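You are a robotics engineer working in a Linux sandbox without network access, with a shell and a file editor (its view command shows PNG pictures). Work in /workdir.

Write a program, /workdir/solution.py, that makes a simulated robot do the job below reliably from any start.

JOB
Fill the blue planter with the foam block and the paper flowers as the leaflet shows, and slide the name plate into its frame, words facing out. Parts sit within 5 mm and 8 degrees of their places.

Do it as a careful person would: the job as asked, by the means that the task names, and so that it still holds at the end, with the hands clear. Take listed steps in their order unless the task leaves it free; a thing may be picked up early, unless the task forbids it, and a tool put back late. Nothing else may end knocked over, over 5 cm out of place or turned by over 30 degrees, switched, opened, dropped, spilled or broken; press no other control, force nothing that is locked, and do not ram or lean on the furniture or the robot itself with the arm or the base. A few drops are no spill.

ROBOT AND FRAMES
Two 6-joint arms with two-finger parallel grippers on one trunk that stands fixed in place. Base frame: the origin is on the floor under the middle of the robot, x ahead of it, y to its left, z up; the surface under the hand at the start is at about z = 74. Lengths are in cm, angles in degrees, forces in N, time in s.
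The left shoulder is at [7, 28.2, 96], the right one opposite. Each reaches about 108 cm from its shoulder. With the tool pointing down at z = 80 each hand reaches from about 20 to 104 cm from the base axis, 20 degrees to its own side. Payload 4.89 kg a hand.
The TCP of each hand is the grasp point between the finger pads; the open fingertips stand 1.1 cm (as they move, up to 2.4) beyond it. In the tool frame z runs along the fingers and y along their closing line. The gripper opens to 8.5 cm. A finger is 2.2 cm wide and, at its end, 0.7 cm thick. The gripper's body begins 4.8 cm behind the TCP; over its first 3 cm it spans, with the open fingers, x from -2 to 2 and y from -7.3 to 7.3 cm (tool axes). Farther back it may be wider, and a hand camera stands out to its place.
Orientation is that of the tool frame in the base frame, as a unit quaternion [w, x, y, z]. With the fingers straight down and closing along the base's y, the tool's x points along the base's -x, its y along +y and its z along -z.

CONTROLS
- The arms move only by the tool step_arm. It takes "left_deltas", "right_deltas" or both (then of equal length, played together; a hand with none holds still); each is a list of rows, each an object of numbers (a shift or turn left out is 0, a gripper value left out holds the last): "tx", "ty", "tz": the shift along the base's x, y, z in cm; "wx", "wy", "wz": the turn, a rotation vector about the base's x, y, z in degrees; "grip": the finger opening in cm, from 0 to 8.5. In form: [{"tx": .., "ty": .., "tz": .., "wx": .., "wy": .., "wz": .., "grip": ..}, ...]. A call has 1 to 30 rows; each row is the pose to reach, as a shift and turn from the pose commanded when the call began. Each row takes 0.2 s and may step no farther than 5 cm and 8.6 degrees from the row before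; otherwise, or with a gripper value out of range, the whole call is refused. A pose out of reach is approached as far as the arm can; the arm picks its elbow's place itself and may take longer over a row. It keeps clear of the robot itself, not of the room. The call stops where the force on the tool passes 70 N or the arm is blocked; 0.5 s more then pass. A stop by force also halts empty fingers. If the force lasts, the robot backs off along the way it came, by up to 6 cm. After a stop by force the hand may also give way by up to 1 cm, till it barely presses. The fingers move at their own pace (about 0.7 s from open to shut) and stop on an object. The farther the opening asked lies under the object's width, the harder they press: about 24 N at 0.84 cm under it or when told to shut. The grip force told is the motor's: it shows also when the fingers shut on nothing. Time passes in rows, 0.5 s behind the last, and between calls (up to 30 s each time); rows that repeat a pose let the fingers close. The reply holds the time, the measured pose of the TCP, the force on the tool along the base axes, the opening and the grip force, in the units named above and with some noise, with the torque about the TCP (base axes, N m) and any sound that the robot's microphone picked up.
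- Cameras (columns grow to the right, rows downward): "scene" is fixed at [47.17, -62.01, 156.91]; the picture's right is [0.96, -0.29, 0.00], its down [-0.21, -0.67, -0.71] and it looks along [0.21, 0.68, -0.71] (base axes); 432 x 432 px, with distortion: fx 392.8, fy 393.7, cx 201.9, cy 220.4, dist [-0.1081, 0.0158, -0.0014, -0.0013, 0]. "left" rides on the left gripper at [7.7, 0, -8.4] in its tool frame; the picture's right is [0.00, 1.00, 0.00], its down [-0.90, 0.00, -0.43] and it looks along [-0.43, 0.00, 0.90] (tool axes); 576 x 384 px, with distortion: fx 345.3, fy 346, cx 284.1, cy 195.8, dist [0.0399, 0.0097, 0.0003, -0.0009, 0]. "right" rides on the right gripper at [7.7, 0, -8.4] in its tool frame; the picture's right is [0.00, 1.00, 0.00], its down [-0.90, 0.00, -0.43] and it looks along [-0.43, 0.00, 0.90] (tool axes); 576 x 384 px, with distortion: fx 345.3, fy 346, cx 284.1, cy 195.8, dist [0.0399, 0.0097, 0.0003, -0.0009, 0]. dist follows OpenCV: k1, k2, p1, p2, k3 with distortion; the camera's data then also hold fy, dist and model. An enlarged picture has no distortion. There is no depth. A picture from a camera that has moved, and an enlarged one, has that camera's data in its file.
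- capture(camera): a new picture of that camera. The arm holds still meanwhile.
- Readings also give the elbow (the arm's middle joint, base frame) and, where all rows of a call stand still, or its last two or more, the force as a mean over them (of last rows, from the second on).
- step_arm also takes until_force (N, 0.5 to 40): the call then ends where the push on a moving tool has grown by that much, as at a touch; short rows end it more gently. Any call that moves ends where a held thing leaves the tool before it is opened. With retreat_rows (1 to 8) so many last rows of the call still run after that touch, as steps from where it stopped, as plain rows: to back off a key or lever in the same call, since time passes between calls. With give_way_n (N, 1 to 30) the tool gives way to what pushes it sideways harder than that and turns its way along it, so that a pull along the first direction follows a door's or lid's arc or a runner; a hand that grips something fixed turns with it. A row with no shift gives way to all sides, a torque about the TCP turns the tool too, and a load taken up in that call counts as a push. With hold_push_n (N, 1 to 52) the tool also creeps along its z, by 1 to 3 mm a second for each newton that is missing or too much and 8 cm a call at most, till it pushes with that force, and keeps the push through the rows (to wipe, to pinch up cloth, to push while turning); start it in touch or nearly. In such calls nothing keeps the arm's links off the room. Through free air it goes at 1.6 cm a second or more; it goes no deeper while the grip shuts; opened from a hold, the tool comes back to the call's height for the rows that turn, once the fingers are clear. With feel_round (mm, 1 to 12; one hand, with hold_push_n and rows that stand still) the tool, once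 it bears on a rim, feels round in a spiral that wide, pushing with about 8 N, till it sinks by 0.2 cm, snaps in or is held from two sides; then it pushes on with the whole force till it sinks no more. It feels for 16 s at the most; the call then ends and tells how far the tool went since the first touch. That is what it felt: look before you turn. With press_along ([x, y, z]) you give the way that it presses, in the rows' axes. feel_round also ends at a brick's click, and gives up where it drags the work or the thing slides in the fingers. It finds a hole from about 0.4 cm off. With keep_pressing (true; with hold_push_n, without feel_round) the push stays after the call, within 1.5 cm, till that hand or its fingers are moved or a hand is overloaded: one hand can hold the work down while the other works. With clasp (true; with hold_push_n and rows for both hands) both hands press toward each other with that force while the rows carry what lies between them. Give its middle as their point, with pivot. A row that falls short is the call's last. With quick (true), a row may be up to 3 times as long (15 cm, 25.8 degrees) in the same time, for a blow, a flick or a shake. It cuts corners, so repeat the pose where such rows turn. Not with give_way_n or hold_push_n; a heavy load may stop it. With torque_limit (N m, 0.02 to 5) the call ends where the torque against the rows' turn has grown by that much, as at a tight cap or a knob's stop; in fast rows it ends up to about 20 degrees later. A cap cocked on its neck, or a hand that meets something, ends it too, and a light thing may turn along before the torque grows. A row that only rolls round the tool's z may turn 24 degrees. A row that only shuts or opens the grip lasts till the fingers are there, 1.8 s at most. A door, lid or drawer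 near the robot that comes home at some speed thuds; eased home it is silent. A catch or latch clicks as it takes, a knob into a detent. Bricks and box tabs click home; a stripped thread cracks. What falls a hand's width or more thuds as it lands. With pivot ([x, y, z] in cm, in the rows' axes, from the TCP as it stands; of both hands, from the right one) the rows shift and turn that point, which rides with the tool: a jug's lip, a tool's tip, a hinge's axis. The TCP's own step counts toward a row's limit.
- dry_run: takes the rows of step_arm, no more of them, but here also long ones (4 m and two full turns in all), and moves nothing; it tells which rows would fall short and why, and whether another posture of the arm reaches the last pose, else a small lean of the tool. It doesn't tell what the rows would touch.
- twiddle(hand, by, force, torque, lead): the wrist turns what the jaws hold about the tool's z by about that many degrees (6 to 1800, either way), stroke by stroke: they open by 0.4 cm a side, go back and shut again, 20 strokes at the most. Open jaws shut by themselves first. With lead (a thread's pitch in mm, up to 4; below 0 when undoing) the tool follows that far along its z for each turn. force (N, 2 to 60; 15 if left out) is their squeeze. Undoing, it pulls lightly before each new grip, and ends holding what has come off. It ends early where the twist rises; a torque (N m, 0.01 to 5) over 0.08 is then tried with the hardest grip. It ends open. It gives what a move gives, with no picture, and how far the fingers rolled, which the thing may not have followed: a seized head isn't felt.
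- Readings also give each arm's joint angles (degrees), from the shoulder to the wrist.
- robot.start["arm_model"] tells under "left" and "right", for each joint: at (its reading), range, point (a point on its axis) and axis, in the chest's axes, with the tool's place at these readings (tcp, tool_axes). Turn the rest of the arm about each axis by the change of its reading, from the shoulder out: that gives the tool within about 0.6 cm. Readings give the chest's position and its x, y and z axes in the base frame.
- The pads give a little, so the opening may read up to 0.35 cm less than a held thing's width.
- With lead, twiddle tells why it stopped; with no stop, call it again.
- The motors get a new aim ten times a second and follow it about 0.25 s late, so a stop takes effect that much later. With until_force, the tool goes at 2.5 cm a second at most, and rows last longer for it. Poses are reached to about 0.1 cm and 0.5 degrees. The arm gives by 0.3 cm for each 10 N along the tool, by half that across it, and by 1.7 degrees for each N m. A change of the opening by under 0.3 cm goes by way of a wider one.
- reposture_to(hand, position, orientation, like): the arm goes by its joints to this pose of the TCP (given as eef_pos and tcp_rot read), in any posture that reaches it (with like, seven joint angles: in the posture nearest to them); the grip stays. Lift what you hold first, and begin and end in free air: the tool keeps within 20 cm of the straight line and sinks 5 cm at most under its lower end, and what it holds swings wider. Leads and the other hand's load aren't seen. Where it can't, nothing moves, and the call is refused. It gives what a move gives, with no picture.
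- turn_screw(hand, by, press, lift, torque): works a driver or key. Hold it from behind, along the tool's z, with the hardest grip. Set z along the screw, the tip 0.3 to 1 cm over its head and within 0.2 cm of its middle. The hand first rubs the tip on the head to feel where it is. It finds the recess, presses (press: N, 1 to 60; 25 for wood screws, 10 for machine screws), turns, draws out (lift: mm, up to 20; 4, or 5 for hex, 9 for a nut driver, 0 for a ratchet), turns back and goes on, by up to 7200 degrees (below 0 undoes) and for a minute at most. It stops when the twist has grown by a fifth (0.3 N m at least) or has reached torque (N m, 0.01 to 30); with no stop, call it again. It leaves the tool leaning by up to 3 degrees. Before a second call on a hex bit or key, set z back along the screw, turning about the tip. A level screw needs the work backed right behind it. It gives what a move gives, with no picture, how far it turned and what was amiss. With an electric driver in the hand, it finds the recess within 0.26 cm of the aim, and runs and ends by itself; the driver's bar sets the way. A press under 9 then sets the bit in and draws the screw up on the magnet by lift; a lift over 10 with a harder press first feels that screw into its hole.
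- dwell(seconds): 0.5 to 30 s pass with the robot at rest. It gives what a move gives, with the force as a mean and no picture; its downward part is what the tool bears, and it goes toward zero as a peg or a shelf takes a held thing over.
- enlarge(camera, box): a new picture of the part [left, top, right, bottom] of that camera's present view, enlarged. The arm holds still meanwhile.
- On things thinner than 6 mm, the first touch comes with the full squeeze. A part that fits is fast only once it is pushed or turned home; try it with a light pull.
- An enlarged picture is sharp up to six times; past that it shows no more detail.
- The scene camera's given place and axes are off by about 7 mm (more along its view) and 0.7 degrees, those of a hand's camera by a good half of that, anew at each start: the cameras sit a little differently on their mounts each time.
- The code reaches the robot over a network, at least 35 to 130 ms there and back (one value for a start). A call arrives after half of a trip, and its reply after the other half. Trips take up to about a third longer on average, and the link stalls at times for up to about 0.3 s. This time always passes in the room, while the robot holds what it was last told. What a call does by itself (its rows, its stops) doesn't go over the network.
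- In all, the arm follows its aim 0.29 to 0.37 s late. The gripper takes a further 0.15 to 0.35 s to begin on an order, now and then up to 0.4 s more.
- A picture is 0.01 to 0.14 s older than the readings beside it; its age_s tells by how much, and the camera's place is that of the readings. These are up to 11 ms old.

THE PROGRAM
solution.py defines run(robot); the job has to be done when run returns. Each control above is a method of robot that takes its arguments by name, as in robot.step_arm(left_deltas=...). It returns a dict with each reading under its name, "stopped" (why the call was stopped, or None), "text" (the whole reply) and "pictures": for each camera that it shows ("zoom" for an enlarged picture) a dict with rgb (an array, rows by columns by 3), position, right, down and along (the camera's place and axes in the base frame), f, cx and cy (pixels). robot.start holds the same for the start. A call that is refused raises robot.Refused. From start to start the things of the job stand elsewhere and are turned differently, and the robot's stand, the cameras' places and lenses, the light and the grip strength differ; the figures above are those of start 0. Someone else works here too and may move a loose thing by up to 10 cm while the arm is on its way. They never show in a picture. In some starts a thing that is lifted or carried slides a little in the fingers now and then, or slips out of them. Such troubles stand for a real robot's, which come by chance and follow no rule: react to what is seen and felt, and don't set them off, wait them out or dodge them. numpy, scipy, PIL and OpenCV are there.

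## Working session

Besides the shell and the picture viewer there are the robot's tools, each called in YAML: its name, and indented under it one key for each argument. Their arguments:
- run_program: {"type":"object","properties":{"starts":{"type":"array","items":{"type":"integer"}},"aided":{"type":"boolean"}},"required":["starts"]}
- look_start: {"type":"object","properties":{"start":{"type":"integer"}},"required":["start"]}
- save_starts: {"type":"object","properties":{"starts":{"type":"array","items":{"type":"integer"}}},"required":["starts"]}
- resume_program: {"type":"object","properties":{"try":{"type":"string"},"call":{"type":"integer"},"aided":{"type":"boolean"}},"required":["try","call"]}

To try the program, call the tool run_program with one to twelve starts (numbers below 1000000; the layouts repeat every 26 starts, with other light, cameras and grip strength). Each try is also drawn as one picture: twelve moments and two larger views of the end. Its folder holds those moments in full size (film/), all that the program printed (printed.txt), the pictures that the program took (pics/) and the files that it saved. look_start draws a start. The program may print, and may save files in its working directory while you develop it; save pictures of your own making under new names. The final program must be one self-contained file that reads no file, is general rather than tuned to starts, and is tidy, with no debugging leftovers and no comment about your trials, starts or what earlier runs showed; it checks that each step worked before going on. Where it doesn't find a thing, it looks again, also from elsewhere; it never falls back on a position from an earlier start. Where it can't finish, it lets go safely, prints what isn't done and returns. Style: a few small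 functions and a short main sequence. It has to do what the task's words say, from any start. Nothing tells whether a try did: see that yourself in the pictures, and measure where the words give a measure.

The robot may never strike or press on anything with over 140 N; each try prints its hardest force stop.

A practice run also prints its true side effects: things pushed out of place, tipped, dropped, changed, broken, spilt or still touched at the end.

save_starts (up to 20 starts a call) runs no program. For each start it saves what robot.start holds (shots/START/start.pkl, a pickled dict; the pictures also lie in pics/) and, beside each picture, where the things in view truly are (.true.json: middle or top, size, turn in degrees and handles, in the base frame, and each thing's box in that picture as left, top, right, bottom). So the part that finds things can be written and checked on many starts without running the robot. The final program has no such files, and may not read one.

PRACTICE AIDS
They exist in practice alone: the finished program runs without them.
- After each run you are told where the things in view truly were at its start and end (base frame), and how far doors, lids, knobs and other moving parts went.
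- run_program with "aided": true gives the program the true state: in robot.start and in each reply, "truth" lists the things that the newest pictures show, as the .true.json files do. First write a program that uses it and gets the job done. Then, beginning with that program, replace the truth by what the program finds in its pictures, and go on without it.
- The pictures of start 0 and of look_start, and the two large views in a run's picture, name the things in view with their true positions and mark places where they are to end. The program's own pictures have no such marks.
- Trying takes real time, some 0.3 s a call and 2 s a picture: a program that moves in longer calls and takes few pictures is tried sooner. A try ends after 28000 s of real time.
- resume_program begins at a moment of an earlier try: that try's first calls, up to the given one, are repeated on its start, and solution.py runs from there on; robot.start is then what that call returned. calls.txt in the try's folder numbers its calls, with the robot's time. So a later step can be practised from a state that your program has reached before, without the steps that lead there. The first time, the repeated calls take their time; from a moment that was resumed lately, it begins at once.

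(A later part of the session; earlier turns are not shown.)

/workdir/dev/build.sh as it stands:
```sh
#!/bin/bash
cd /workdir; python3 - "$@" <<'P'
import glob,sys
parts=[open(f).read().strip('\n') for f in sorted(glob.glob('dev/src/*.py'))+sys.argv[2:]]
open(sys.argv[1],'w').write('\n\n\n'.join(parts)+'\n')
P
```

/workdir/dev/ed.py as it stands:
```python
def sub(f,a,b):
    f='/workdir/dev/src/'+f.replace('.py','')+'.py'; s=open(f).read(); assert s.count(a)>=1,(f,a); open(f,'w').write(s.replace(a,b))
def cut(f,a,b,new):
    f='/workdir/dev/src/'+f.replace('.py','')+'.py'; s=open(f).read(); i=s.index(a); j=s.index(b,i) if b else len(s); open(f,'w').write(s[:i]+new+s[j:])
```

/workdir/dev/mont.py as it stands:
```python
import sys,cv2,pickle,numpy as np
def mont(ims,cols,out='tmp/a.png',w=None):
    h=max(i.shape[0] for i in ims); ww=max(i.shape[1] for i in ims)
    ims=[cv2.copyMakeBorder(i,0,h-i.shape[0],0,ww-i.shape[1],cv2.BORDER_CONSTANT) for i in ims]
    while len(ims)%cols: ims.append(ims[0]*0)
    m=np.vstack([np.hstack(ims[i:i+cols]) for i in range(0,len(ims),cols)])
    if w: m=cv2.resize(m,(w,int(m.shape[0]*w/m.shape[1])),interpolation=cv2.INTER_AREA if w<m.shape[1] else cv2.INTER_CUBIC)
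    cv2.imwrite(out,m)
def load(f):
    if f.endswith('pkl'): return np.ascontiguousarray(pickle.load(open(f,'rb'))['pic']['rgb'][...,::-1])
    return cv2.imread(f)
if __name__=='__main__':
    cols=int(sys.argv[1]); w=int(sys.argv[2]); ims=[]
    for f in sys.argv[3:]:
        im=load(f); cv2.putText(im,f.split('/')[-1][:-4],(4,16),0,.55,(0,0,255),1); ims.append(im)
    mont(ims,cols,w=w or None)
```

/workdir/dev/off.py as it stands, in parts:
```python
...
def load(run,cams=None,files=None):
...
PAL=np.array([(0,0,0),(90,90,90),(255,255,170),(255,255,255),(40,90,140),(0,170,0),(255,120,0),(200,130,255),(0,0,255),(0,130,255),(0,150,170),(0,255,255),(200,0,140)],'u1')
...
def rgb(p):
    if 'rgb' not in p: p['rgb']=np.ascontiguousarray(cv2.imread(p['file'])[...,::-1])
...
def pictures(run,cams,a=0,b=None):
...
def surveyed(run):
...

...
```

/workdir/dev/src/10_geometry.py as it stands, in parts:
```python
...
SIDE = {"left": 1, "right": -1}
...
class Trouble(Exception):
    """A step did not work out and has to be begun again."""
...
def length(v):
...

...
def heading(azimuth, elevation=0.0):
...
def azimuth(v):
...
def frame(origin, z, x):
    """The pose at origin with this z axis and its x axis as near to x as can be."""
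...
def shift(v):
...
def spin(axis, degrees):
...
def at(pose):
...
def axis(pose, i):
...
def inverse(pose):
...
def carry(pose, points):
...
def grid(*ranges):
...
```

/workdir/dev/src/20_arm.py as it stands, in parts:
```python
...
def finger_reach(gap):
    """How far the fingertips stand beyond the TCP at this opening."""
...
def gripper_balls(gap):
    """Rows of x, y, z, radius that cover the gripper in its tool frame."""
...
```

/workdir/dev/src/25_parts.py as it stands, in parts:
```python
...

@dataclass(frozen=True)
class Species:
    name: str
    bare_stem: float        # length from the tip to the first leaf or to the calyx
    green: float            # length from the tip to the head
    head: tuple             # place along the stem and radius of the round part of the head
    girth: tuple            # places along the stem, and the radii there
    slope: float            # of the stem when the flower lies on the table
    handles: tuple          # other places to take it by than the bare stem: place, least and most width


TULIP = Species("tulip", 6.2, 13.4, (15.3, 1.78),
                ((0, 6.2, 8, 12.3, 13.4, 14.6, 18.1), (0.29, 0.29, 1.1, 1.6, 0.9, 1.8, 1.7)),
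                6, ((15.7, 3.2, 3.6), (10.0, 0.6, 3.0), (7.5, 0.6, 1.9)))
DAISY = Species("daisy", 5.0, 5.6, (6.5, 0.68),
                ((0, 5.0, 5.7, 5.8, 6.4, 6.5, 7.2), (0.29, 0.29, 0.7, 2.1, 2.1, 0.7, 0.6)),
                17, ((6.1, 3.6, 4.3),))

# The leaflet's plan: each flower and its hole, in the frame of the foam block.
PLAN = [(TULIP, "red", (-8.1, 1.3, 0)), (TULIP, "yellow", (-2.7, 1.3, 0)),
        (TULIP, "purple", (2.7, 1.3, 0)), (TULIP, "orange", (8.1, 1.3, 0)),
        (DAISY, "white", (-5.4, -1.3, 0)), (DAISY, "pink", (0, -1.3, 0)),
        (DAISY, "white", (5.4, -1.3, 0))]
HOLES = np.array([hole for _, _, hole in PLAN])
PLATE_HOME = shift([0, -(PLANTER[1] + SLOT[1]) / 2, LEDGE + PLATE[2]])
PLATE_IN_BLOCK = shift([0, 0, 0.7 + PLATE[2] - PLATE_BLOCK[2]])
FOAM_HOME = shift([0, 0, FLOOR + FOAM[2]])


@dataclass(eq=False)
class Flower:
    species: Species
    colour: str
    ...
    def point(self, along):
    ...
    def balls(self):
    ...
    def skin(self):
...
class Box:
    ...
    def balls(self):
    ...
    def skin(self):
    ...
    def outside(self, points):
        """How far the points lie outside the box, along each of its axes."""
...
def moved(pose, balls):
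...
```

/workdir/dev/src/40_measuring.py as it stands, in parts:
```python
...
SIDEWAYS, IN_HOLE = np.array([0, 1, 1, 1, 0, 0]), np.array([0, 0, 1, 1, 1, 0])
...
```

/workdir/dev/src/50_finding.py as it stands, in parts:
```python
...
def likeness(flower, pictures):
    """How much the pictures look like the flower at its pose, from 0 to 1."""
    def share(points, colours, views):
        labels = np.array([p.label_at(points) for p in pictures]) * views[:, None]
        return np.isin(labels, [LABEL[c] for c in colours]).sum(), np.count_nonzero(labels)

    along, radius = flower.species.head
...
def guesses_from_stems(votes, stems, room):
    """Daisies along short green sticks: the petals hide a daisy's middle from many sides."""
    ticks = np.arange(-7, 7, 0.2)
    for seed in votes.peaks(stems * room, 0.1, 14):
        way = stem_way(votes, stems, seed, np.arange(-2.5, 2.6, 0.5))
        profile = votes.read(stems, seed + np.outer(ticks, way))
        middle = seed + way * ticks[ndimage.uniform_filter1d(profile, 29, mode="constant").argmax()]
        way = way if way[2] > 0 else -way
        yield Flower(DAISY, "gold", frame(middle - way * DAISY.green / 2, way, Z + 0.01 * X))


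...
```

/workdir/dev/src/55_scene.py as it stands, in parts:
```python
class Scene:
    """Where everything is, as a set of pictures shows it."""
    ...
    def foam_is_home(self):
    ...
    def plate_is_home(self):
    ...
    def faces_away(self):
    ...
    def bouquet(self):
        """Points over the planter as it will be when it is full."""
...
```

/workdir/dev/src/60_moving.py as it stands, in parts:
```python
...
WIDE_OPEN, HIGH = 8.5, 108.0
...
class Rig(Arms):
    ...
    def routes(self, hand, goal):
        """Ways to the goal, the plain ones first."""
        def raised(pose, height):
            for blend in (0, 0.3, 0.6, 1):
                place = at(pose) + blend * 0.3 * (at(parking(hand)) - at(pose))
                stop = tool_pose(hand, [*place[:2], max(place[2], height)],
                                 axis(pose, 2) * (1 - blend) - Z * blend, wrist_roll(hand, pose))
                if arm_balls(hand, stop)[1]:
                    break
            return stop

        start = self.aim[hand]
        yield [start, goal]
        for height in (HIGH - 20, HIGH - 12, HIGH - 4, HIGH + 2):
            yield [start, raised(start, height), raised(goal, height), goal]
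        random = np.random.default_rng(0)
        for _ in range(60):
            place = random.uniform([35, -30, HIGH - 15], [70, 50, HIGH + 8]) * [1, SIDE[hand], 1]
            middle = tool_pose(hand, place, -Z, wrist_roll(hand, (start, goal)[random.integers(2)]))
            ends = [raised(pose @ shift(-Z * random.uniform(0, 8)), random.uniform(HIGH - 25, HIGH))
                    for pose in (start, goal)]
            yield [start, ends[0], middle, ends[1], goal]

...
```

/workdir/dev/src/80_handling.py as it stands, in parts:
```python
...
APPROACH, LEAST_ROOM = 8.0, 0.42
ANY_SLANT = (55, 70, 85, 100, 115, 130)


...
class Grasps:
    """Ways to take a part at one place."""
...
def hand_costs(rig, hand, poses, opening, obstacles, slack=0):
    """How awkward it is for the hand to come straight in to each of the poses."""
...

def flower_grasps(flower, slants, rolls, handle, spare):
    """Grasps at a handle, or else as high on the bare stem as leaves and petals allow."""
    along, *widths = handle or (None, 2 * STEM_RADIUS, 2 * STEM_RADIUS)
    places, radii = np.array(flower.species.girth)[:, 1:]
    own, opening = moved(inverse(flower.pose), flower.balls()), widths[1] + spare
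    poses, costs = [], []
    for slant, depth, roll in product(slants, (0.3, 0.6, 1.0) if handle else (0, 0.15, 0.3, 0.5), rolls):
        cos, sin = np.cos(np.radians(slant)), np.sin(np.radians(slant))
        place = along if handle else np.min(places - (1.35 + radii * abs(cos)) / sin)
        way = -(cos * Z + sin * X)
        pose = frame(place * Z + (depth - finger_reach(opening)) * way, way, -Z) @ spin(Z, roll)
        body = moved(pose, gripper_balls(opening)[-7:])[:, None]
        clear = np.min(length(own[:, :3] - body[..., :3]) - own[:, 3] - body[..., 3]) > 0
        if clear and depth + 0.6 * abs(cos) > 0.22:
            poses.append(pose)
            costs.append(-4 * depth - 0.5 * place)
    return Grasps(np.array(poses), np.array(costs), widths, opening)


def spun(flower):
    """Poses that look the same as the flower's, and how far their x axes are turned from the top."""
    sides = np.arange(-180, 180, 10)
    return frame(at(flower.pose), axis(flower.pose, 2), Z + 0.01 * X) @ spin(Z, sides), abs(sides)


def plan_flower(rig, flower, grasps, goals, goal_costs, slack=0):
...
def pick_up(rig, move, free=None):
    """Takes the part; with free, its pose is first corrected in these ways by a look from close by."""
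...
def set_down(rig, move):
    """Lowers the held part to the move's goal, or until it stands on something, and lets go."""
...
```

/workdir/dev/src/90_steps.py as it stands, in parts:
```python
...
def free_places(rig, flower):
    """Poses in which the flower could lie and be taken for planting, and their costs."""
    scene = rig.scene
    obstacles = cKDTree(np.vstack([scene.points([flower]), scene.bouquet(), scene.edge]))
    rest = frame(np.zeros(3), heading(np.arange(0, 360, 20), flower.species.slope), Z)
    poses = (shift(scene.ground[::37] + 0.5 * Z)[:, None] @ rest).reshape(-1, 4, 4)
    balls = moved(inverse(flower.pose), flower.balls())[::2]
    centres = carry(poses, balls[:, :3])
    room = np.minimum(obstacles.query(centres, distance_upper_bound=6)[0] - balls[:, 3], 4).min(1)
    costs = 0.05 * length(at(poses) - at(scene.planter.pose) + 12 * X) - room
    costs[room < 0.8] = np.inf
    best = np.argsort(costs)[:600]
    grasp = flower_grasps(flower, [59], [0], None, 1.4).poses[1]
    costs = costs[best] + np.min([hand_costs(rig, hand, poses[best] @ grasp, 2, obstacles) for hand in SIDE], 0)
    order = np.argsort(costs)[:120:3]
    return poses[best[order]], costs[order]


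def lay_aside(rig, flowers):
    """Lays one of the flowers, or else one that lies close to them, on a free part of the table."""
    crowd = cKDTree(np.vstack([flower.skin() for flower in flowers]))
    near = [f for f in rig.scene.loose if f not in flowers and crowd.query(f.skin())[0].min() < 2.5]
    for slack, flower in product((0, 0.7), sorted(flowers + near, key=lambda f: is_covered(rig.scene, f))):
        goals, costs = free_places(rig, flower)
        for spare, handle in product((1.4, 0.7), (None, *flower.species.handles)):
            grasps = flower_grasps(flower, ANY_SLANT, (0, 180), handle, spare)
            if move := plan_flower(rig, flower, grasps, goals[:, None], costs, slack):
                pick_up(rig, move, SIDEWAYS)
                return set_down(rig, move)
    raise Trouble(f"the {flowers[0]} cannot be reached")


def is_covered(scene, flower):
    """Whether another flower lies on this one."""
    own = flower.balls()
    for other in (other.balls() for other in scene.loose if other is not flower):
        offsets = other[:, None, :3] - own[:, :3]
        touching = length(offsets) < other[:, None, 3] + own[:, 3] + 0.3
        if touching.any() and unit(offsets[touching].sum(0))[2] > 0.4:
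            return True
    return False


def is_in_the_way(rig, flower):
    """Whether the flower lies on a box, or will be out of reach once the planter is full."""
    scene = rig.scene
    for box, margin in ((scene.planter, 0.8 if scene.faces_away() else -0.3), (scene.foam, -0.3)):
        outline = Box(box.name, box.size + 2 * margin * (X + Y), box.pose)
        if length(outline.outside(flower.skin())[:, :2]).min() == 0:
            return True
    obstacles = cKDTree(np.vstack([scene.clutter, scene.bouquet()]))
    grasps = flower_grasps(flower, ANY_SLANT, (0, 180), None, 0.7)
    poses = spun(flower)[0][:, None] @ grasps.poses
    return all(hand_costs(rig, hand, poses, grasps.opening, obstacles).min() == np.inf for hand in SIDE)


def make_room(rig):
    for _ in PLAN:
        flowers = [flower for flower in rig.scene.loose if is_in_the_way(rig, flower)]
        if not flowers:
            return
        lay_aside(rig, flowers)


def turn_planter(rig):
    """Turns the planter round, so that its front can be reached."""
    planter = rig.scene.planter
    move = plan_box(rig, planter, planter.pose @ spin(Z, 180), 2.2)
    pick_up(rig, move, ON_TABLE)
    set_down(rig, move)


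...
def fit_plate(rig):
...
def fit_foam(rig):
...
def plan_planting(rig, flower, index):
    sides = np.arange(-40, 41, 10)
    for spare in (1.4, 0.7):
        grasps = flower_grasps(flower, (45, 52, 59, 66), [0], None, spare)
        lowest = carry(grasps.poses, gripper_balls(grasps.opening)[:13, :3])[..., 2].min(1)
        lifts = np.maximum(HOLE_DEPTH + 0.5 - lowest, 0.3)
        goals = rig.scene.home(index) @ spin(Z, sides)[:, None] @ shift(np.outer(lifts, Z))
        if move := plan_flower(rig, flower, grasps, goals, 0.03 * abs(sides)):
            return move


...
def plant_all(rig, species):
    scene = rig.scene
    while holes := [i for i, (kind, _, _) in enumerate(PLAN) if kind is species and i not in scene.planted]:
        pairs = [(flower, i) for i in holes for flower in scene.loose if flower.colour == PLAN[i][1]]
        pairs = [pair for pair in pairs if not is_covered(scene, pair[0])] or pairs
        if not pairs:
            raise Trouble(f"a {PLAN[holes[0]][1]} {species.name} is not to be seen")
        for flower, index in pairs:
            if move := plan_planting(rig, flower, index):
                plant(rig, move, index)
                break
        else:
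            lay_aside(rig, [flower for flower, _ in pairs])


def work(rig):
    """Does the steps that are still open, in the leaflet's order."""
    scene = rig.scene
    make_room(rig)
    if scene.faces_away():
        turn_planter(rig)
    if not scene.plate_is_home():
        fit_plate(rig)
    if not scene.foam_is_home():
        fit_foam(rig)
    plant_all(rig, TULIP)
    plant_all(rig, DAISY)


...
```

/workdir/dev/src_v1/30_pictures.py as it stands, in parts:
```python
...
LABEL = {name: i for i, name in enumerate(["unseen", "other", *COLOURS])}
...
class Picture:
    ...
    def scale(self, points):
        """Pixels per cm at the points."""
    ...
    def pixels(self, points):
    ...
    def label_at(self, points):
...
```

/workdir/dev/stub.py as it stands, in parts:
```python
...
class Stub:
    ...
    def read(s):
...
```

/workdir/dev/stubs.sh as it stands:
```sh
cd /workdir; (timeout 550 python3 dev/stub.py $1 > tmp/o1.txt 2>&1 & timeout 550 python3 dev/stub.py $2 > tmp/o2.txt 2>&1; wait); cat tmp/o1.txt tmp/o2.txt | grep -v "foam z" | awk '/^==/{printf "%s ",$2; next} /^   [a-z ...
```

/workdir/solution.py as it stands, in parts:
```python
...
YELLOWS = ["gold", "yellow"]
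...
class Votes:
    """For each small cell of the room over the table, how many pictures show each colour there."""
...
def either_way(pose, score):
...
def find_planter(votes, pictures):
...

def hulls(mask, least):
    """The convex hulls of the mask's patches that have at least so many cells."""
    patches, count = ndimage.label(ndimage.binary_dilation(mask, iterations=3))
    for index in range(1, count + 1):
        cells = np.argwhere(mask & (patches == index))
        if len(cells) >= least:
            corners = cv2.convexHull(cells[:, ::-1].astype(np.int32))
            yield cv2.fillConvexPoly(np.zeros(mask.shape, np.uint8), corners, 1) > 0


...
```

```bash
cd /workdir && python3 - <<'E'
import sys; sys.path.insert(0,'dev')
from ed import *
cut('25_parts','@dataclass(frozen=True)\nclass Species','# The leaflet','''@dataclass(frozen=True)
class Handle:
    """Where and how the fingers can take a flower."""
    place: float            # along the stem; None for as high on the bare stem as there is room
    widths: tuple           # the least and the most that the fingers may find there
    depths: tuple = (0.3, 0.6, 1.0)                 # of the fingertips beyond the stem's axis
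    slants: tuple = (55, 70, 85, 100, 115, 130)     # of the fingers against the stem
    rolls: tuple = (0, 180)                         # of the hand about the fingers


@dataclass(frozen=True)
class Species:
    name: str
    bare_stem: float        # length from the tip to the first leaf or to the calyx
    green: float            # length from the tip to the head
    head: tuple             # place along the stem and radius of the round part of the head
    girth: tuple            # places along the stem, and the radii there
    slope: float            # of the stem when the flower lies on the table
    handles: tuple          # the best first


STEM = Handle(None, (0.58, 0.58), (0, 0.15, 0.3, 0.5))
FOR_PLANTING = replace(STEM, slants=(45, 52, 59, 66), rolls=(0,))
TULIP = Species("tulip", 6.2, 13.4, (15.15, 1.78),
                ((0, 6.2, 8, 12.3, 13.4, 14.6, 18.1), (0.29, 0.29, 1.1, 1.6, 0.9, 1.8, 1.7)), 6,
                (STEM, Handle(15.7, (3.2, 3.6)), Handle(10, (0.6, 3)), Handle(7.5, (0.6, 1.9)),
                 Handle(15.8, (3.6, 4.9), (-0.6,), (88,), (90, 270))))
DAISY = Species("daisy", 5.0, 5.6, (6.5, 0.68),
                ((0, 5.0, 5.7, 5.8, 6.4, 6.5, 7.2), (0.29, 0.29, 0.7, 2.1, 2.1, 0.7, 0.6)), 17,
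                (STEM, Handle(6.1, (3.6, 4.3))))

''')
sub('80_handling','ANY_SLANT = (55, 70, 85, 100, 115, 130)\n','')
cut('80_handling','def flower_grasps','def spun','''def flower_grasps(flower, handle, spare):
    """The grasps at this handle, with the fingers so much wider open than need be."""
    places, radii = np.array(flower.species.girth)[:, 1:]
    own, opening = moved(inverse(flower.pose), flower.balls()), handle.widths[1] + spare
    poses, costs = [], []
    for slant, depth, roll in product(handle.slants, handle.depths, handle.rolls):
        cos, sin = np.cos(np.radians(slant)), np.sin(np.radians(slant))
        place = handle.place or np.min(places - (1.35 + radii * abs(cos)) / sin)
        way = -(cos * Z + sin * X)
        pose = frame(place * Z + (depth - finger_reach(opening)) * way, way, -Z) @ spin(Z, roll)
        body = moved(pose, gripper_balls(opening)[-7:])[:, None]
        clear = np.min(length(own[:, :3] - body[..., :3]) - own[:, 3] - body[..., 3]) > 0
        if clear and (handle.place or depth + 0.6 * abs(cos) > 0.22):
            poses.append(pose)
            costs.append(-4 * depth - 0.5 * place)
    return Grasps(np.array(poses), np.array(costs), handle.widths, opening)


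''')
sub('90_steps','flower_grasps(flower, [59], [0], None, 1.4).poses[1]','flower_grasps(flower, replace(FOR_PLANTING, slants=[59], depths=[0.15]), 1.4).poses[0]')
sub('90_steps','flower_grasps(flower, (45, 52, 59, 66), [0], None, spare)','flower_grasps(flower, FOR_PLANTING, spare)')
cut('90_steps','def lay_aside','def is_covered','''def lay_aside(rig, flowers):
    """Lays one of the flowers, or else one close to them, on a free part of the table, if it can."""
    crowd = cKDTree(np.vstack([flower.skin() for flower in flowers]))
    near = [f for f in rig.scene.loose if f not in flowers and crowd.query(f.skin())[0].min() < 2.5]
    for slack, flower in product((0, 0.7), sorted(flowers + near, key=lambda f: is_covered(rig.scene, f))):
        goals, costs = free_places(rig, flower)
        for spare, handle in product((1.4, 0.7), flower.species.handles):
            if move := plan_flower(rig, flower, flower_grasps(flower, handle, spare), goals[:, None], costs, slack):
                pick_up(rig, move, SIDEWAYS)
                set_down(rig, move)
                return True
    return False


''')
cut('90_steps','def is_in_the_way','def turn_planter','''def lies_on_a_box(rig, flower):
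    scene = rig.scene
    margins = ((scene.planter, 0.8 if scene.faces_away() else -0.3), (scene.foam, -0.3))
    outlines = [Box(box.name, box.size + 2 * margin * (X + Y), box.pose) for box, margin in margins]
    return any(length(outline.outside(flower.skin())[:, :2]).min() == 0 for outline in outlines)


def will_be_hemmed_in(rig, flower):
    """Whether the flower's stem will be out of reach once the planter is full."""
    obstacles = cKDTree(np.vstack([rig.scene.clutter, rig.scene.bouquet()]))
    grasps = flower_grasps(flower, STEM, 0.7)
    poses = spun(flower)[0][:, None] @ grasps.poses
    return all(hand_costs(rig, hand, poses, grasps.opening, obstacles).min() == np.inf for hand in SIDE)


def clear_away(rig, test):
    """Lays aside the flowers that the test holds for, and tells whether none of them is left."""
    for _ in PLAN:
        flowers = [flower for flower in rig.scene.loose if test(rig, flower)]
        if not (flowers and lay_aside(rig, flowers)):
            break
    return not flowers


''')
sub('90_steps','''            lay_aside(rig, [flower for flower, _ in pairs])
''','''            if not lay_aside(rig, [flower for flower, _ in pairs]):
                raise Trouble(f"the {flower} cannot be reached")
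''')
cut('90_steps','    make_room(rig)','    plant_all(rig, TULIP)','''    if not (clear_away(rig, lies_on_a_box) or scene.foam_is_home()):
        raise Trouble("a flower that lies in the way cannot be reached")
    if scene.faces_away():
        turn_planter(rig)
    clear_away(rig, will_be_hemmed_in)
    if not scene.plate_is_home():
        fit_plate(rig)
    if not scene.foam_is_home():
        fit_foam(rig)
        clear_away(rig, will_be_hemmed_in)
''')
cut('60_moving','            ends = [raised(','            yield [start, ends[0]','''            ends = [raised(shift(random.uniform([-8, -5, 0], [2, 5, 0])) @ pose @ shift(-Z * random.uniform(0, 6)),
                           random.uniform(HIGH - 25, HIGH)) for pose in (start, goal)]
''')
E
rm -f tmp/scene_*.pkl;  bash dev/stubs.sh "n21 n15 0 1 2 5 6" "n25 n22 9 10 12 13 14"; for f in runs/01[34]_*/log.txt; do echo $f; grep -A1 " scene " $f | grep -v "^--" | paste - - | awk '{n=gsub(/tulip|daisy/,"&"); printf "%s ", n}'; echo; done
```

```text
n21 yet/r/4.8 ret/r/15.8 plr/1/-1.2 fol/1/-1.6 ret/r/4.4 yet/l/4.4 put/l/4.6 ort/l/4.6 whd/r/2.7 pid/r/2.7 whd/r/2.7 undone [] calls 204 rows 2535 cpu 26
n15 yet/l/15.5 put/r/4.8 plr/2/-1.2 for/1/-1.6 yet/l/4.3 put/r/4.3 ort/r/4.6 ret/l/4.6 whd/l/3.2 pid/r/3.2 whd/r/3.2 undone [] calls 205 rows 2582 cpu 26
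0 yet/l/4.8 plr/1/-1.2 fol/1/-1.6 ret/l/4.6 yet/r/4.4 put/l/4.5 ort/l/4.6 whd/r/2.7 pid/r/3.2 whd/r/3.2 undone [] calls 187 rows 2416 cpu 23
1 plr/1/-1.2 for/1/-1.6 put/r/4.5 ret/l/4.6 ort/l/4.5 yet/r/15.8 yet/r/4.4 whd/l/3.2 whd/r/3.2 pid/r/3.6 pid/l/2.2 undone [] calls 206 rows 2670 cpu 24
2 ret/r/9.9 plr/0/-2.8 plr/1/-1.2 for/1/-1.6 ret/r/4.3 yet/r/4.5 ort/l/4.6 put/l/4.8 put/l/4.4 whd/r/3.2 pid/r/3.2 whd/r/2.7 undone [] calls 210 rows 2663 cpu 21
5 plr/3/-2.8 yet/r/4.6 plr/1/-1.2 for/2/-1.6 ret/l/4.4 yet/r/4.4 put/l/4.6 ort/r/4.6 whd/r/3.2 pid/r/3.2 whd/r/3.2 undone [] calls 193 rows 2473 cpu 22
6 plr/0/-2.8 ort/r/15.6 plr/1/-1.2 for/1/-1.6 ret/l/4.6 yet/l/4.6 put/r/4.6 ort/r/4.4 whd/r/3.2 pid/r/3.2 whd/r/3.2 undone [] calls 201 rows 2543 cpu 22
n25 yet/r/4.8 pid/r/5.6 plr/1/-1.2 for/2/-1.6 ret/l/4.6 yet/r/4.4 put/l/4.6 ort/l/4.6 whd/r/3.2 pid/r/3.2 whd/r/3.6 whd/r/3.2 undone [] calls 209 rows 2581 cpu 28
n22 ort/l/4.9 pll/0/-2.8 pll/2/-1.2 fol/1/-1.6 ret/l/4.5 yet/l/4.4 put/l/4.5 ort/r/4.3 whd/r/2.5 pid/r/2.7 whd/r/3.6 whd/l/2.7 undone [] calls 216 rows 2817 cpu 24
9 put/r/15.8 plr/0/-2.8 plr/1/-1.2 for/1/-1.6 ret/l/4.6 put/r/4.3 ort/l/4.6 yet/l/4.6 whd/r/3.2 pid/r/3.2 whd/r/3.2 undone [] calls 196 rows 2461 cpu 23
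10 yet/l/4.8 plr/1/-1.2 fol/1/-1.6 ret/l/4.4 yet/r/4.3 ort/l/4.6 put/l/4.8 put/l/4.4 whd/r/3.2 pid/r/3.2 whd/l/3.3 undone [] calls 200 rows 2527 cpu 23
12 plr/1/-1.2 for/1/-1.6 ret/r/4.6 yet/r/4.2 ort/l/4.8 ort/r/4.3 put/l/4.6 put/r/4.3 whd/r/3.2 whd/r/2.9 pid/r/3.3 pid/r/2.2 undone [] calls 227 rows 2949 cpu 21
13 ret/r/4.8 plr/1/-1.2 for/1/-1.6 ret/r/4.4 yet/r/4.6 put/l/4.5 ort/l/4.6 whd/r/2.7 pid/r/3.2 whd/r/3.2 undone [] calls 184 rows 2386 cpu 21
14 yet/r/15.8 ret/l/15.4 plr/1/-1.2 for/1/-1.6 ret/l/4.4 yet/r/4.3 put/r/4.6 ort/l/4.6 whd/r/2.7 pid/r/2.7 whd/r/3.3 whd/r/3.2 undone [] calls 214 rows 2698 cpu 26
runs/013_start0/log.txt
13 14 6 
runs/013_start7/log.txt
14 7 7 
runs/014_start26/log.txt
7 5 5 0 
runs/014_start29/log.txt
6 7 6 7 7 7 3 
runs/014_start32/log.txt
7 
runs/014_start39/log.txt
7 
```

```bash
cd /workdir && cat > tmp/t5.py <<'E'
exec(open('dev/off.py').read())
np.set_printoptions(precision=2,suppress=True,linewidth=200)
def note(*a): pass
run='runs/014_start29'
_conf=confirmed
def confirmed(guesses,pictures):
    guesses=list(guesses); before=[(f.point(0),f.point(f.species.head[0])) for f in guesses]; r=_conf(guesses,pictures)
    for f,b in zip(guesses,before):
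        if any(length(f.point(9 if f.species is TULIP else 3.65)-c)<8 for c in W): print('  ',f,*b,'->',f.point(0),f.point(f.species.head[0]),round(likeness(f,pictures),2))
    return r
W=[np.array([79.2,-13.4,75.2])]
cams,P,S=surveyed(run); print([str(f) for f in S.loose])
W=[np.array([90,-43.9,75.2]),np.array([66.9,-43.7,75.2])]
for a,b in ((178,212),(473,508)):
    Q=pictures(run,cams,a,b); S2=Scene(Q,S.table); print(len(Q),[(str(f),f.point(3.65)) for f in S2.loose if f.species is DAISY])
def crops(P,c,r=9):
    out=[]
    for p in P:
        u=p.pixels(np.array(c)); s=int(p.scale(np.array(c))*r)
        if 0<u[0]<576 and 0<u[1]<384 and p.rgb.shape[0]==384:
            M=np.array([[100/s,0,100-u[0]*100/s],[0,100/s,100-u[1]*100/s]]); out+= [np.vstack([cv2.warpAffine(p.rgb[...,::-1].copy(),M,(200,200)),cv2.warpAffine(PAL[p.labels],M,(200,200),flags=0)])]
    return out
mont(crops(P,[79.2,-13.4,75.2],11)[:8]+crops(Q,[90,-43.9,75.2],6)[:8],8)
E
python3 tmp/t5.py
```

```text
   yellow tulip [80.61 -5.86 74.63] [ 77.5 -20.5  77. ] -> [80.8  -4.53 74.22] [ 77.99 -19.34  75.77] 0.23
   yellow tulip [ 68.92 -42.87  74.5 ] [ 65.  -57.5  74.5] -> [80.02 -0.81 76.78] [ 78.36 -12.05  66.76] 0.01
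   white daisy [ 79.97 -16.36  80.14] [ 77.  -21.5  77.5] -> [ 79.95 -16.88  79.75] [ 77.22 -22.24  77.29] 0.0
   white daisy [80.12 -8.42 74.4 ] [ 78.79 -14.7   75.42] -> [80.71 -4.64 73.36] [ 79.63 -10.79  75.17] 0.01
   white daisy [79.5 -9.3 76. ] [ 79.5 -15.8  76. ] -> [79.79 -8.53 74.76] [ 80.04 -14.98  75.45] 0.06
['red tulip', 'purple tulip', 'orange tulip', 'white daisy', 'white daisy', 'pink daisy']
   yellow tulip [ 69.68 -42.59  74.5 ] [ 65.  -57.   74.5] -> [ 72.05 -39.49  74.55] [ 64.31 -50.48  67.56] 0.0
   white daisy [ 69.48 -45.23  73.85] [ 64.5 -42.   76.5] -> [ 69.7  -45.32  74.  ] [ 64.33 -42.17  75.9 ] 0.5
   white daisy [ 66.  -43.5  76.5] [ 66.  -43.5  83. ] -> [ 65.54 -43.09  76.8 ] [ 65.67 -44.48  83.15] 0.0
   white daisy [ 93.65 -45.74  74.4 ] [ 89.28 -42.2   77.65] -> [ 92.04 -44.8   75.99] [ 88.66 -39.54  77.76] 0.0
   white daisy [ 87.09 -43.31  74.14] [ 93.02 -44.57  76.47] -> [ 86.7  -43.09  73.97] [ 92.72 -44.59  75.89] 0.63
   white daisy [ 69.65 -45.42  74.29] [ 64.38 -42.    75.97] -> [ 69.7  -45.32  74.  ] [ 64.33 -42.17  75.9 ] 0.5
12 [('pink daisy', array([ 85.68, -26.44,  75.16])), ('white daisy', array([ 90.12, -43.94,  75.18])), ('white daisy', array([ 66.65, -43.53,  75.19]))]
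   yellow tulip [ 69.18 -43.09  74.5 ] [ 64.5 -57.5  74.5] -> [ 68.45 -44.53  74.95] [ 54.48 -38.94  73.16] 0.0
   yellow tulip [ 76.58 -49.85  71.32] [ 64.5 -42.   76. ] -> [ 76.58 -49.85  71.32] [ 64.5 -42.   76. ] 0.07
   white daisy [ 69.77 -45.42  74.32] [ 64.5 -42.   76. ] -> [ 69.69 -45.33  74.08] [ 64.32 -42.16  75.91] 0.51
   white daisy [ 65.5  -44.16  73.98] [ 64.5 -50.5  75. ] -> [ 65.71 -46.66  70.94] [ 64.75 -51.48  75.19] 0.0
   white daisy [ 85.91 -46.    88.05] [ 90. -46.  83.] -> [ 84.69 -45.17  84.46] [ 90.39 -45.41  81.36] 0.03
   white daisy [ 67.58 -44.06  74.43] [ 65.5 -43.   80.5] -> [ 67.48 -43.99  74.64] [ 65.99 -43.28  80.92] 0.0
   white daisy [ 94.07 -46.32  74.  ] [ 89.89 -42.55  77.25] -> [ 92.   -45.16  75.22] [ 87.72 -41.87  78.85] 0.0
   white daisy [ 69.24 -45.13  73.9 ] [ 64.69 -41.82  77.15] -> [ 69.69 -45.33  74.08] [ 64.32 -42.16  75.91] 0.51
14 [('pink daisy', array([ 85.65, -26.46,  75.2 ])), ('white daisy', array([ 66.65, -43.54,  75.19]))]
```

View /workdir/tmp/a.png

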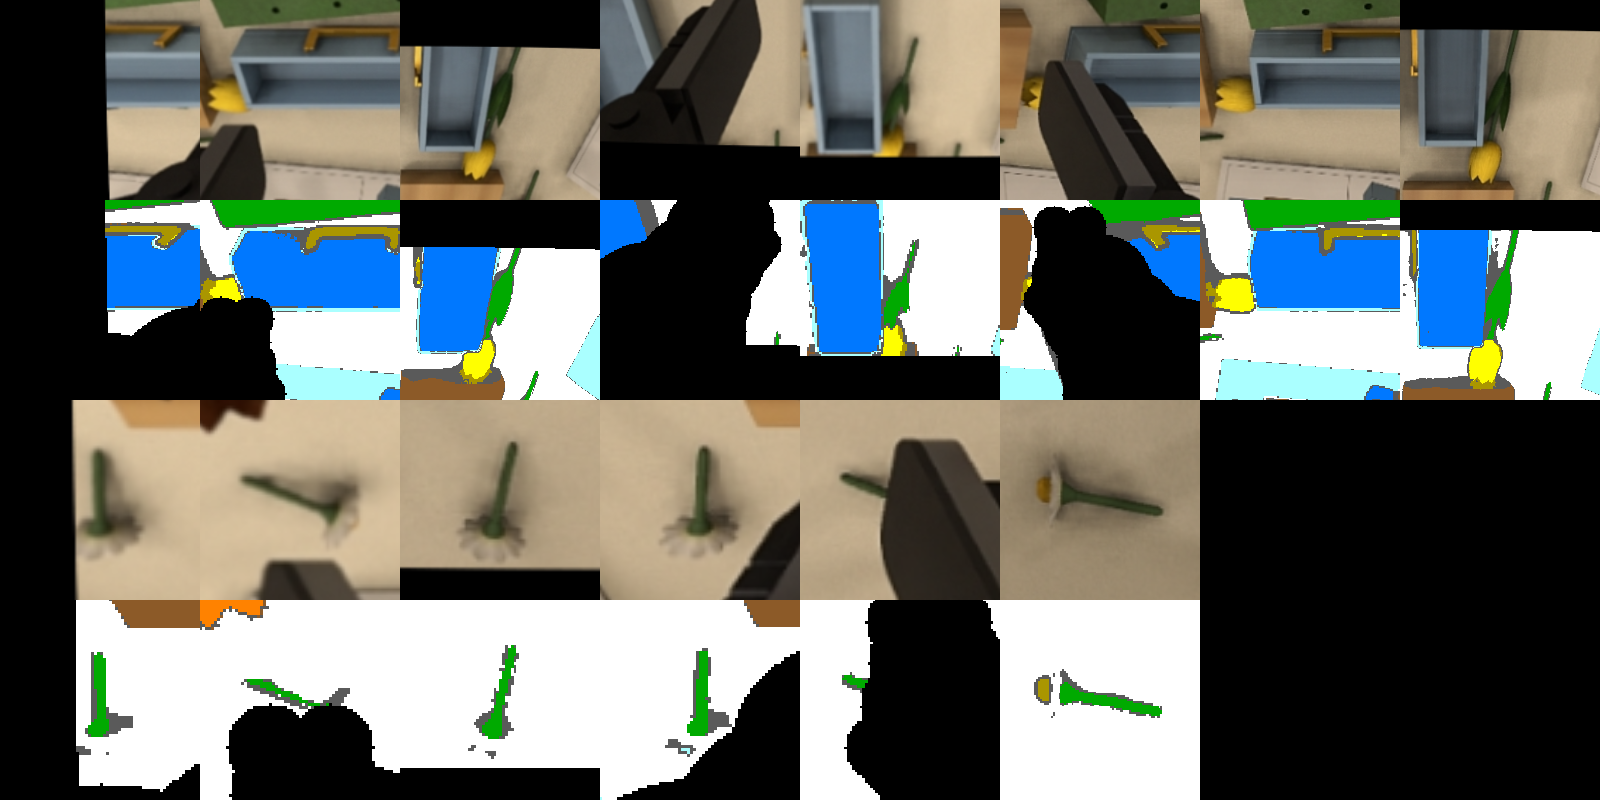

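```bash
cd /workdir && python3 - <<'E'
import sys; sys.path.insert(0,'dev')
from ed import *
sub('50_finding','''        return np.isin(labels, [LABEL[c] for c in colours]).sum(), np.count_nonzero(labels)
''','''        maybe_hidden = np.isin(labels, [LABEL["blue"], LABEL["wood"]]).sum() * ("blue" not in colours)
        return np.isin(labels, [LABEL[c] for c in colours]).sum(), np.count_nonzero(labels) - 0.7 * maybe_hidden
''')
sub('50_finding','''        way = way if way[2] > 0 else -way
        yield Flower(DAISY, "gold", frame(middle - way * DAISY.green / 2, way, Z + 0.01 * X))
''','''        lying = heading(azimuth(way) + np.array([0, 180]), DAISY.slope)
        for way in lying if abs(way[2]) < 0.6 else [way * np.sign(way[2])]:
            yield Flower(DAISY, "gold", frame(middle - way * DAISY.green / 2, way, Z + 0.01 * X))
''')
E
cat > dev/surveys.py <<'E'
exec(open('/workdir/dev/off.py').read())
np.set_printoptions(precision=1,suppress=True,linewidth=200)
def note(*a): pass
import re
_conf=confirmed
def confirmed(guesses,pictures):
    guesses=list(guesses); r=_conf(guesses,pictures); ALL.extend((likeness(f,pictures),f) for f in guesses); return r
for run in sys.argv[1:]:
    ALL=[]; cams,P,S=surveyed(run); last=0
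    marks=[int(m) for m in re.findall(r'^\[(\d+)\] scene',open(run+'/log.txt').read(),re.M)] if os.path.exists(run+'/log.txt') else [0]
    for k,n in enumerate(marks):
        t=time.time()
        if k: 
            ALL=[]; Q=[q for q in pictures(run,cams,max(n-45,0),n)]; full=[i for i,q in enumerate(Q) if q.rgb.shape[0]==384]; S=Scene(Q[full[-12]:],S.table)
        good=[s for s,f in ALL if f in S.loose]; bad=[s for s,f in ALL if all(length(f.point(3)-g.point(3))>2 for g in S.flowers())]
        print(run[5:],n,len(S.flowers()),'planted',len(S.planted),'scores',np.sort(good).round(2).tolist(),'best other',round(max(bad+[0]),2),round(time.time()-t))
E
(timeout 560 python3 dev/surveys.py runs/014_start29 runs/011_start{15,21} > tmp/o1.txt 2>&1 & timeout 560 python3 dev/surveys.py runs/014_start{26,32,39} runs/011_start{22,25} runs/013_start7 > tmp/o2.txt 2>&1; wait); cat tmp/o1.txt tmp/o2.txt
```

```text
014_start29 48 7 planted 0 scores [0.48, 0.55, 0.61, 0.63, 0.86, 0.94, 0.94] best other 0.21 0
014_start29 103 7 planted 0 scores [0.57, 0.58, 0.64, 0.69, 0.86, 0.93, 0.93] best other 0.16 7
014_start29 144 7 planted 0 scores [0.61, 0.65, 0.68, 0.7, 0.89, 0.93, 0.94] best other 0.17 7
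014_start29 212 7 planted 0 scores [0.5, 0.63, 0.67, 0.87, 0.92, 0.92, 0.93] best other 0.15 7
014_start29 265 7 planted 0 scores [0.5, 0.65, 0.67, 0.86, 0.92, 0.93, 0.94] best other 0.24 8
014_start29 319 7 planted 0 scores [0.61, 0.62, 0.67, 0.87, 0.92, 0.93, 0.94] best other 0.11 8
014_start29 508 7 planted 3 scores [0.48, 0.51, 0.65, 0.67] best other 0.39 7
014_start26 50 7 planted 0 scores [0.55, 0.55, 0.62, 0.75, 0.9, 0.91, 0.95] best other 0.26 0
014_start26 341 7 planted 2 scores [0.54, 0.59, 0.7, 0.79, 0.8] best other 0.19 7
014_start26 391 7 planted 2 scores [0.53, 0.57, 0.75, 0.82, 0.9] best other 0.55 7
014_start26 665 4 planted 0 scores [0.53, 0.55, 0.59, 0.78] best other 0.27 7
014_start32 49 7 planted 0 scores [0.61, 0.67, 0.71, 0.74, 0.88, 0.92, 0.92] best other 0.1 0
014_start39 48 7 planted 0 scores [0.56, 0.62, 0.7, 0.78, 0.83, 0.88, 0.92] best other 0.14 0
013_start7 49 7 planted 0 scores [0.58, 0.77, 0.8, 0.88, 0.92, 0.93, 0.93] best other 0.2 0
013_start7 130 7 planted 0 scores [0.63, 0.68, 0.78, 0.86, 0.91, 0.92, 0.92] best other 0.14 8
013_start7 211 7 planted 1 scores [0.66, 0.68, 0.74, 0.91, 0.92, 0.93] best other 0.36 8
```

```bash
cd /workdir && cat > tmp/t6.py <<'E'
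exec(open('/workdir/dev/off.py').read())
np.set_printoptions(precision=1,suppress=True,linewidth=200)
_conf=confirmed
def confirmed(guesses,pictures):
    guesses=list(guesses); r=_conf(guesses,pictures); ALL.extend((likeness(f,pictures),f) for f in guesses); return r
run='runs/014_start26'; ALL=[]; cams,P,S=surveyed(run)
for n in (391,665):
    ALL=[]; Q=[q for q in pictures(run,cams,max(n-45,0),n)]; full=[i for i,q in enumerate(Q) if q.rgb.shape[0]==384]; print(len(Q),full); Q=Q[full[-12]:]; S=Scene(Q,S.table)
    print(at(S.planter.pose),azimuth(axis(S.planter.pose,0)),at(S.foam.pose))
    for s,f in ALL:
        if s>.25: print(round(s,2),f,f.point(0),f.point(f.species.head[0]),f in S.loose)
    brass = grid([-4.1, -3.8, 3.8, 4.1], [-3.7, -4.0], np.arange(-4, -0.4, 0.4)).reshape(-1, 3)
    for way in (S.planter.pose,S.planter.pose@spin(Z,180)): print([int(np.isin(p.label_at(carry(way, brass)), [LABEL["gold"], LABEL["yellow"]]).sum()) for p in Q])
E
python3 tmp/t6.py | cut -c1-150
```

```text
15 [0, 1, 2, 3, 4, 5, 6, 7, 8, 9, 10, 11, 12, 13, 14]
measure red tulip 7 moved [-0.2 -0.7 -0.7  4.6 -1.7 -0.1] at [75.4 11.9 76.1]
measure yellow tulip 58 moved [ 0.  -0.   0.  -0.9 -1.  -0. ] at [75.2  5.9 76.8]
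measure purple tulip 0 moved [0. 0. 0. 0. 0. 0.] at [75.3  0.5 76.8]
measure orange tulip 52 moved [-0.   0.  -0.1  1.5  0.3  0. ] at [75.3 -4.9 76.7]
measure white daisy 0 moved [0. 0. 0. 0. 0. 0.] at [72.6  8.5 76.8]
measure pink daisy 0 moved [0. 0. 0. 0. 0. 0.] at [72.7  3.1 76.8]
measure white daisy 3 moved [-0.4 -0.4  4.  28.5 -7.9  1.6] at [73.  -1.8 80.8]
[74.   3.2 78.6] -89.81004416568383 [74.   3.2 80. ]
0.72 red tulip [80.7 45.8 74.2] [79.7 30.8 75.9] False
0.82 red tulip [80.7 45.8 74.3] [79.7 30.9 76.8] True
0.35 yellow tulip [69.1 -8.  93.9] [75.5  5.6 92. ] False
0.9 purple tulip [87.5 13.9 74.3] [86.1 28.9 75.8] True
0.55 orange tulip [60.5 -8.2 91.7] [75.2 -4.5 91.9] False
0.33 orange tulip [75.6 -5.1 78.3] [73.6 -3.1 93.2] False
0.75 white daisy [ 83.1 -34.8  74.3] [ 77.9 -31.3  76. ] True
0.53 pink daisy [ 58.6 -23.9  74.3] [ 61.2 -29.6  76.1] True
0.57 white daisy [ 82.2 -23.7  74.3] [ 88.2 -25.4  76.1] True
0.75 white daisy [ 83.1 -34.8  74.1] [ 78.  -31.3  76. ] False
[0, 0, 0, 0, 14, 59, 7, 0, 0, 0, 25, 23]
[0, 36, 0, 0, 0, 0, 1, 0, 0, 0, 0, 0]
19 [0, 1, 2, 3, 4, 5, 6, 7, 8, 9, 10, 11, 12, 13, 14, 15, 16, 17, 18]
measure red tulip 0 moved [ 0.  0.  0.  0.  0. -0.] at [72.6 -4.9 76.8]
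measure yellow tulip 1 moved [-0.   0.  -0.   2.7  0.7 -0. ] at [72.6  0.5 76.8]
measure purple tulip 0 moved [ 0.  0.  0.  0.  0. -0.] at [72.5  5.9 76.8]
measure orange tulip 2 moved [ 0.  -0.  -0.3  3.  -3.3  0. ] at [72.5 11.3 76.5]
measure white daisy 0 moved [-0.  0.  0.  0.  0. -0.] at [75.2 -2.2 76.8]
measure pink daisy 1 moved [ -0.1  -2.9   2.5 -44.7   2.6  -0.8] at [75.1  0.3 79.4]
measure white daisy 0 moved [ 0.  -0.   0.3  1.2  8.8  0.3] at [75.2  8.6 77.1]
[73.9  3.2 78.6] 90.14501115062592 [73.9  3.2 80. ]
0.78 red tulip [75.1 11.4 76.8] [75.1 11.9 92. ] True
0.53 yellow tulip [76.4  6.9 77.2] [75.3  5.6 92.2] True
0.59 purple tulip [75.1  0.7 76.8] [75.1  0.2 91.9] True
0.55 orange tulip [76.4 -4.5 76.8] [75.4 -4.5 91.9] True
0.25 white daisy [76.   9.9 78.3] [70.3  7.2 76.5] False
0.27 white daisy [66.9  1.2 84.9] [72.4  0.  81.6] False
[0, 36, 0, 0, 0, 10, 0, 0, 0, 0, 44, 47]
[0, 0, 0, 0, 29, 53, 0, 0, 0, 0, 22, 25]
```

```bash
cd /workdir && python3 - <<'E'
import sys; sys.path.insert(0,'dev')
from ed import *
cut('50_finding','    brass = grid','def hulls','''    posts = grid([-4.1, -3.8, 3.8, 4.1], [-3.7, -4.0], np.arange(-4, -0.4, 0.4)).reshape(2, -1, 3)
    brass = [LABEL[colour] for colour in YELLOWS]
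    return either_way(pose, lambda way: sum(
        np.isin(p.label_at(carry(way, posts)), brass).sum(1).min() for p in pictures))


''')
E
cat > tmp/t6.py <<'E'
exec(open('/workdir/dev/off.py').read())
def note(*a): pass
def show(name,Q,pose):
    posts = grid([-4.1, -3.8, 3.8, 4.1], [-3.7, -4.0], np.arange(-4, -0.4, 0.4)).reshape(2, -1, 3)
    print(name,[int(sum(np.isin(p.label_at(carry(way, posts)), [LABEL["gold"], LABEL["yellow"]]).sum(1).min() for p in Q)) for way in (pose,pose@spin(Z,180))])
for run in ('runs/014_start26','runs/014_start39','runs/014_start32'):
    cams,P,S=surveyed(run); show(run,P,S.planter.pose); Q=pictures(run,cams,300)[-16:]; show(' end',Q,find_planter(Votes(Q,S.table),Q))
for st in (2,5,6,9,19,13,17):
    P,cams=load(f'runs/008_start{st}'); show(st,P,find_planter(Votes(P,74.),P))
E
python3 tmp/t6.py; dev/build.sh solution.py dev/rec.py
```

```text
runs/014_start26 [133, 0]
 end [127, 38]
runs/014_start39 [215, 0]
 end [184, 12]
runs/014_start32 [19, 0]
 end [121, 51]
2 [75, 0]
5 [39, 0]
6 [4, 0]
9 [26, 0]
19 [4, 0]
13 [32, 0]
17 [78, 0]
```

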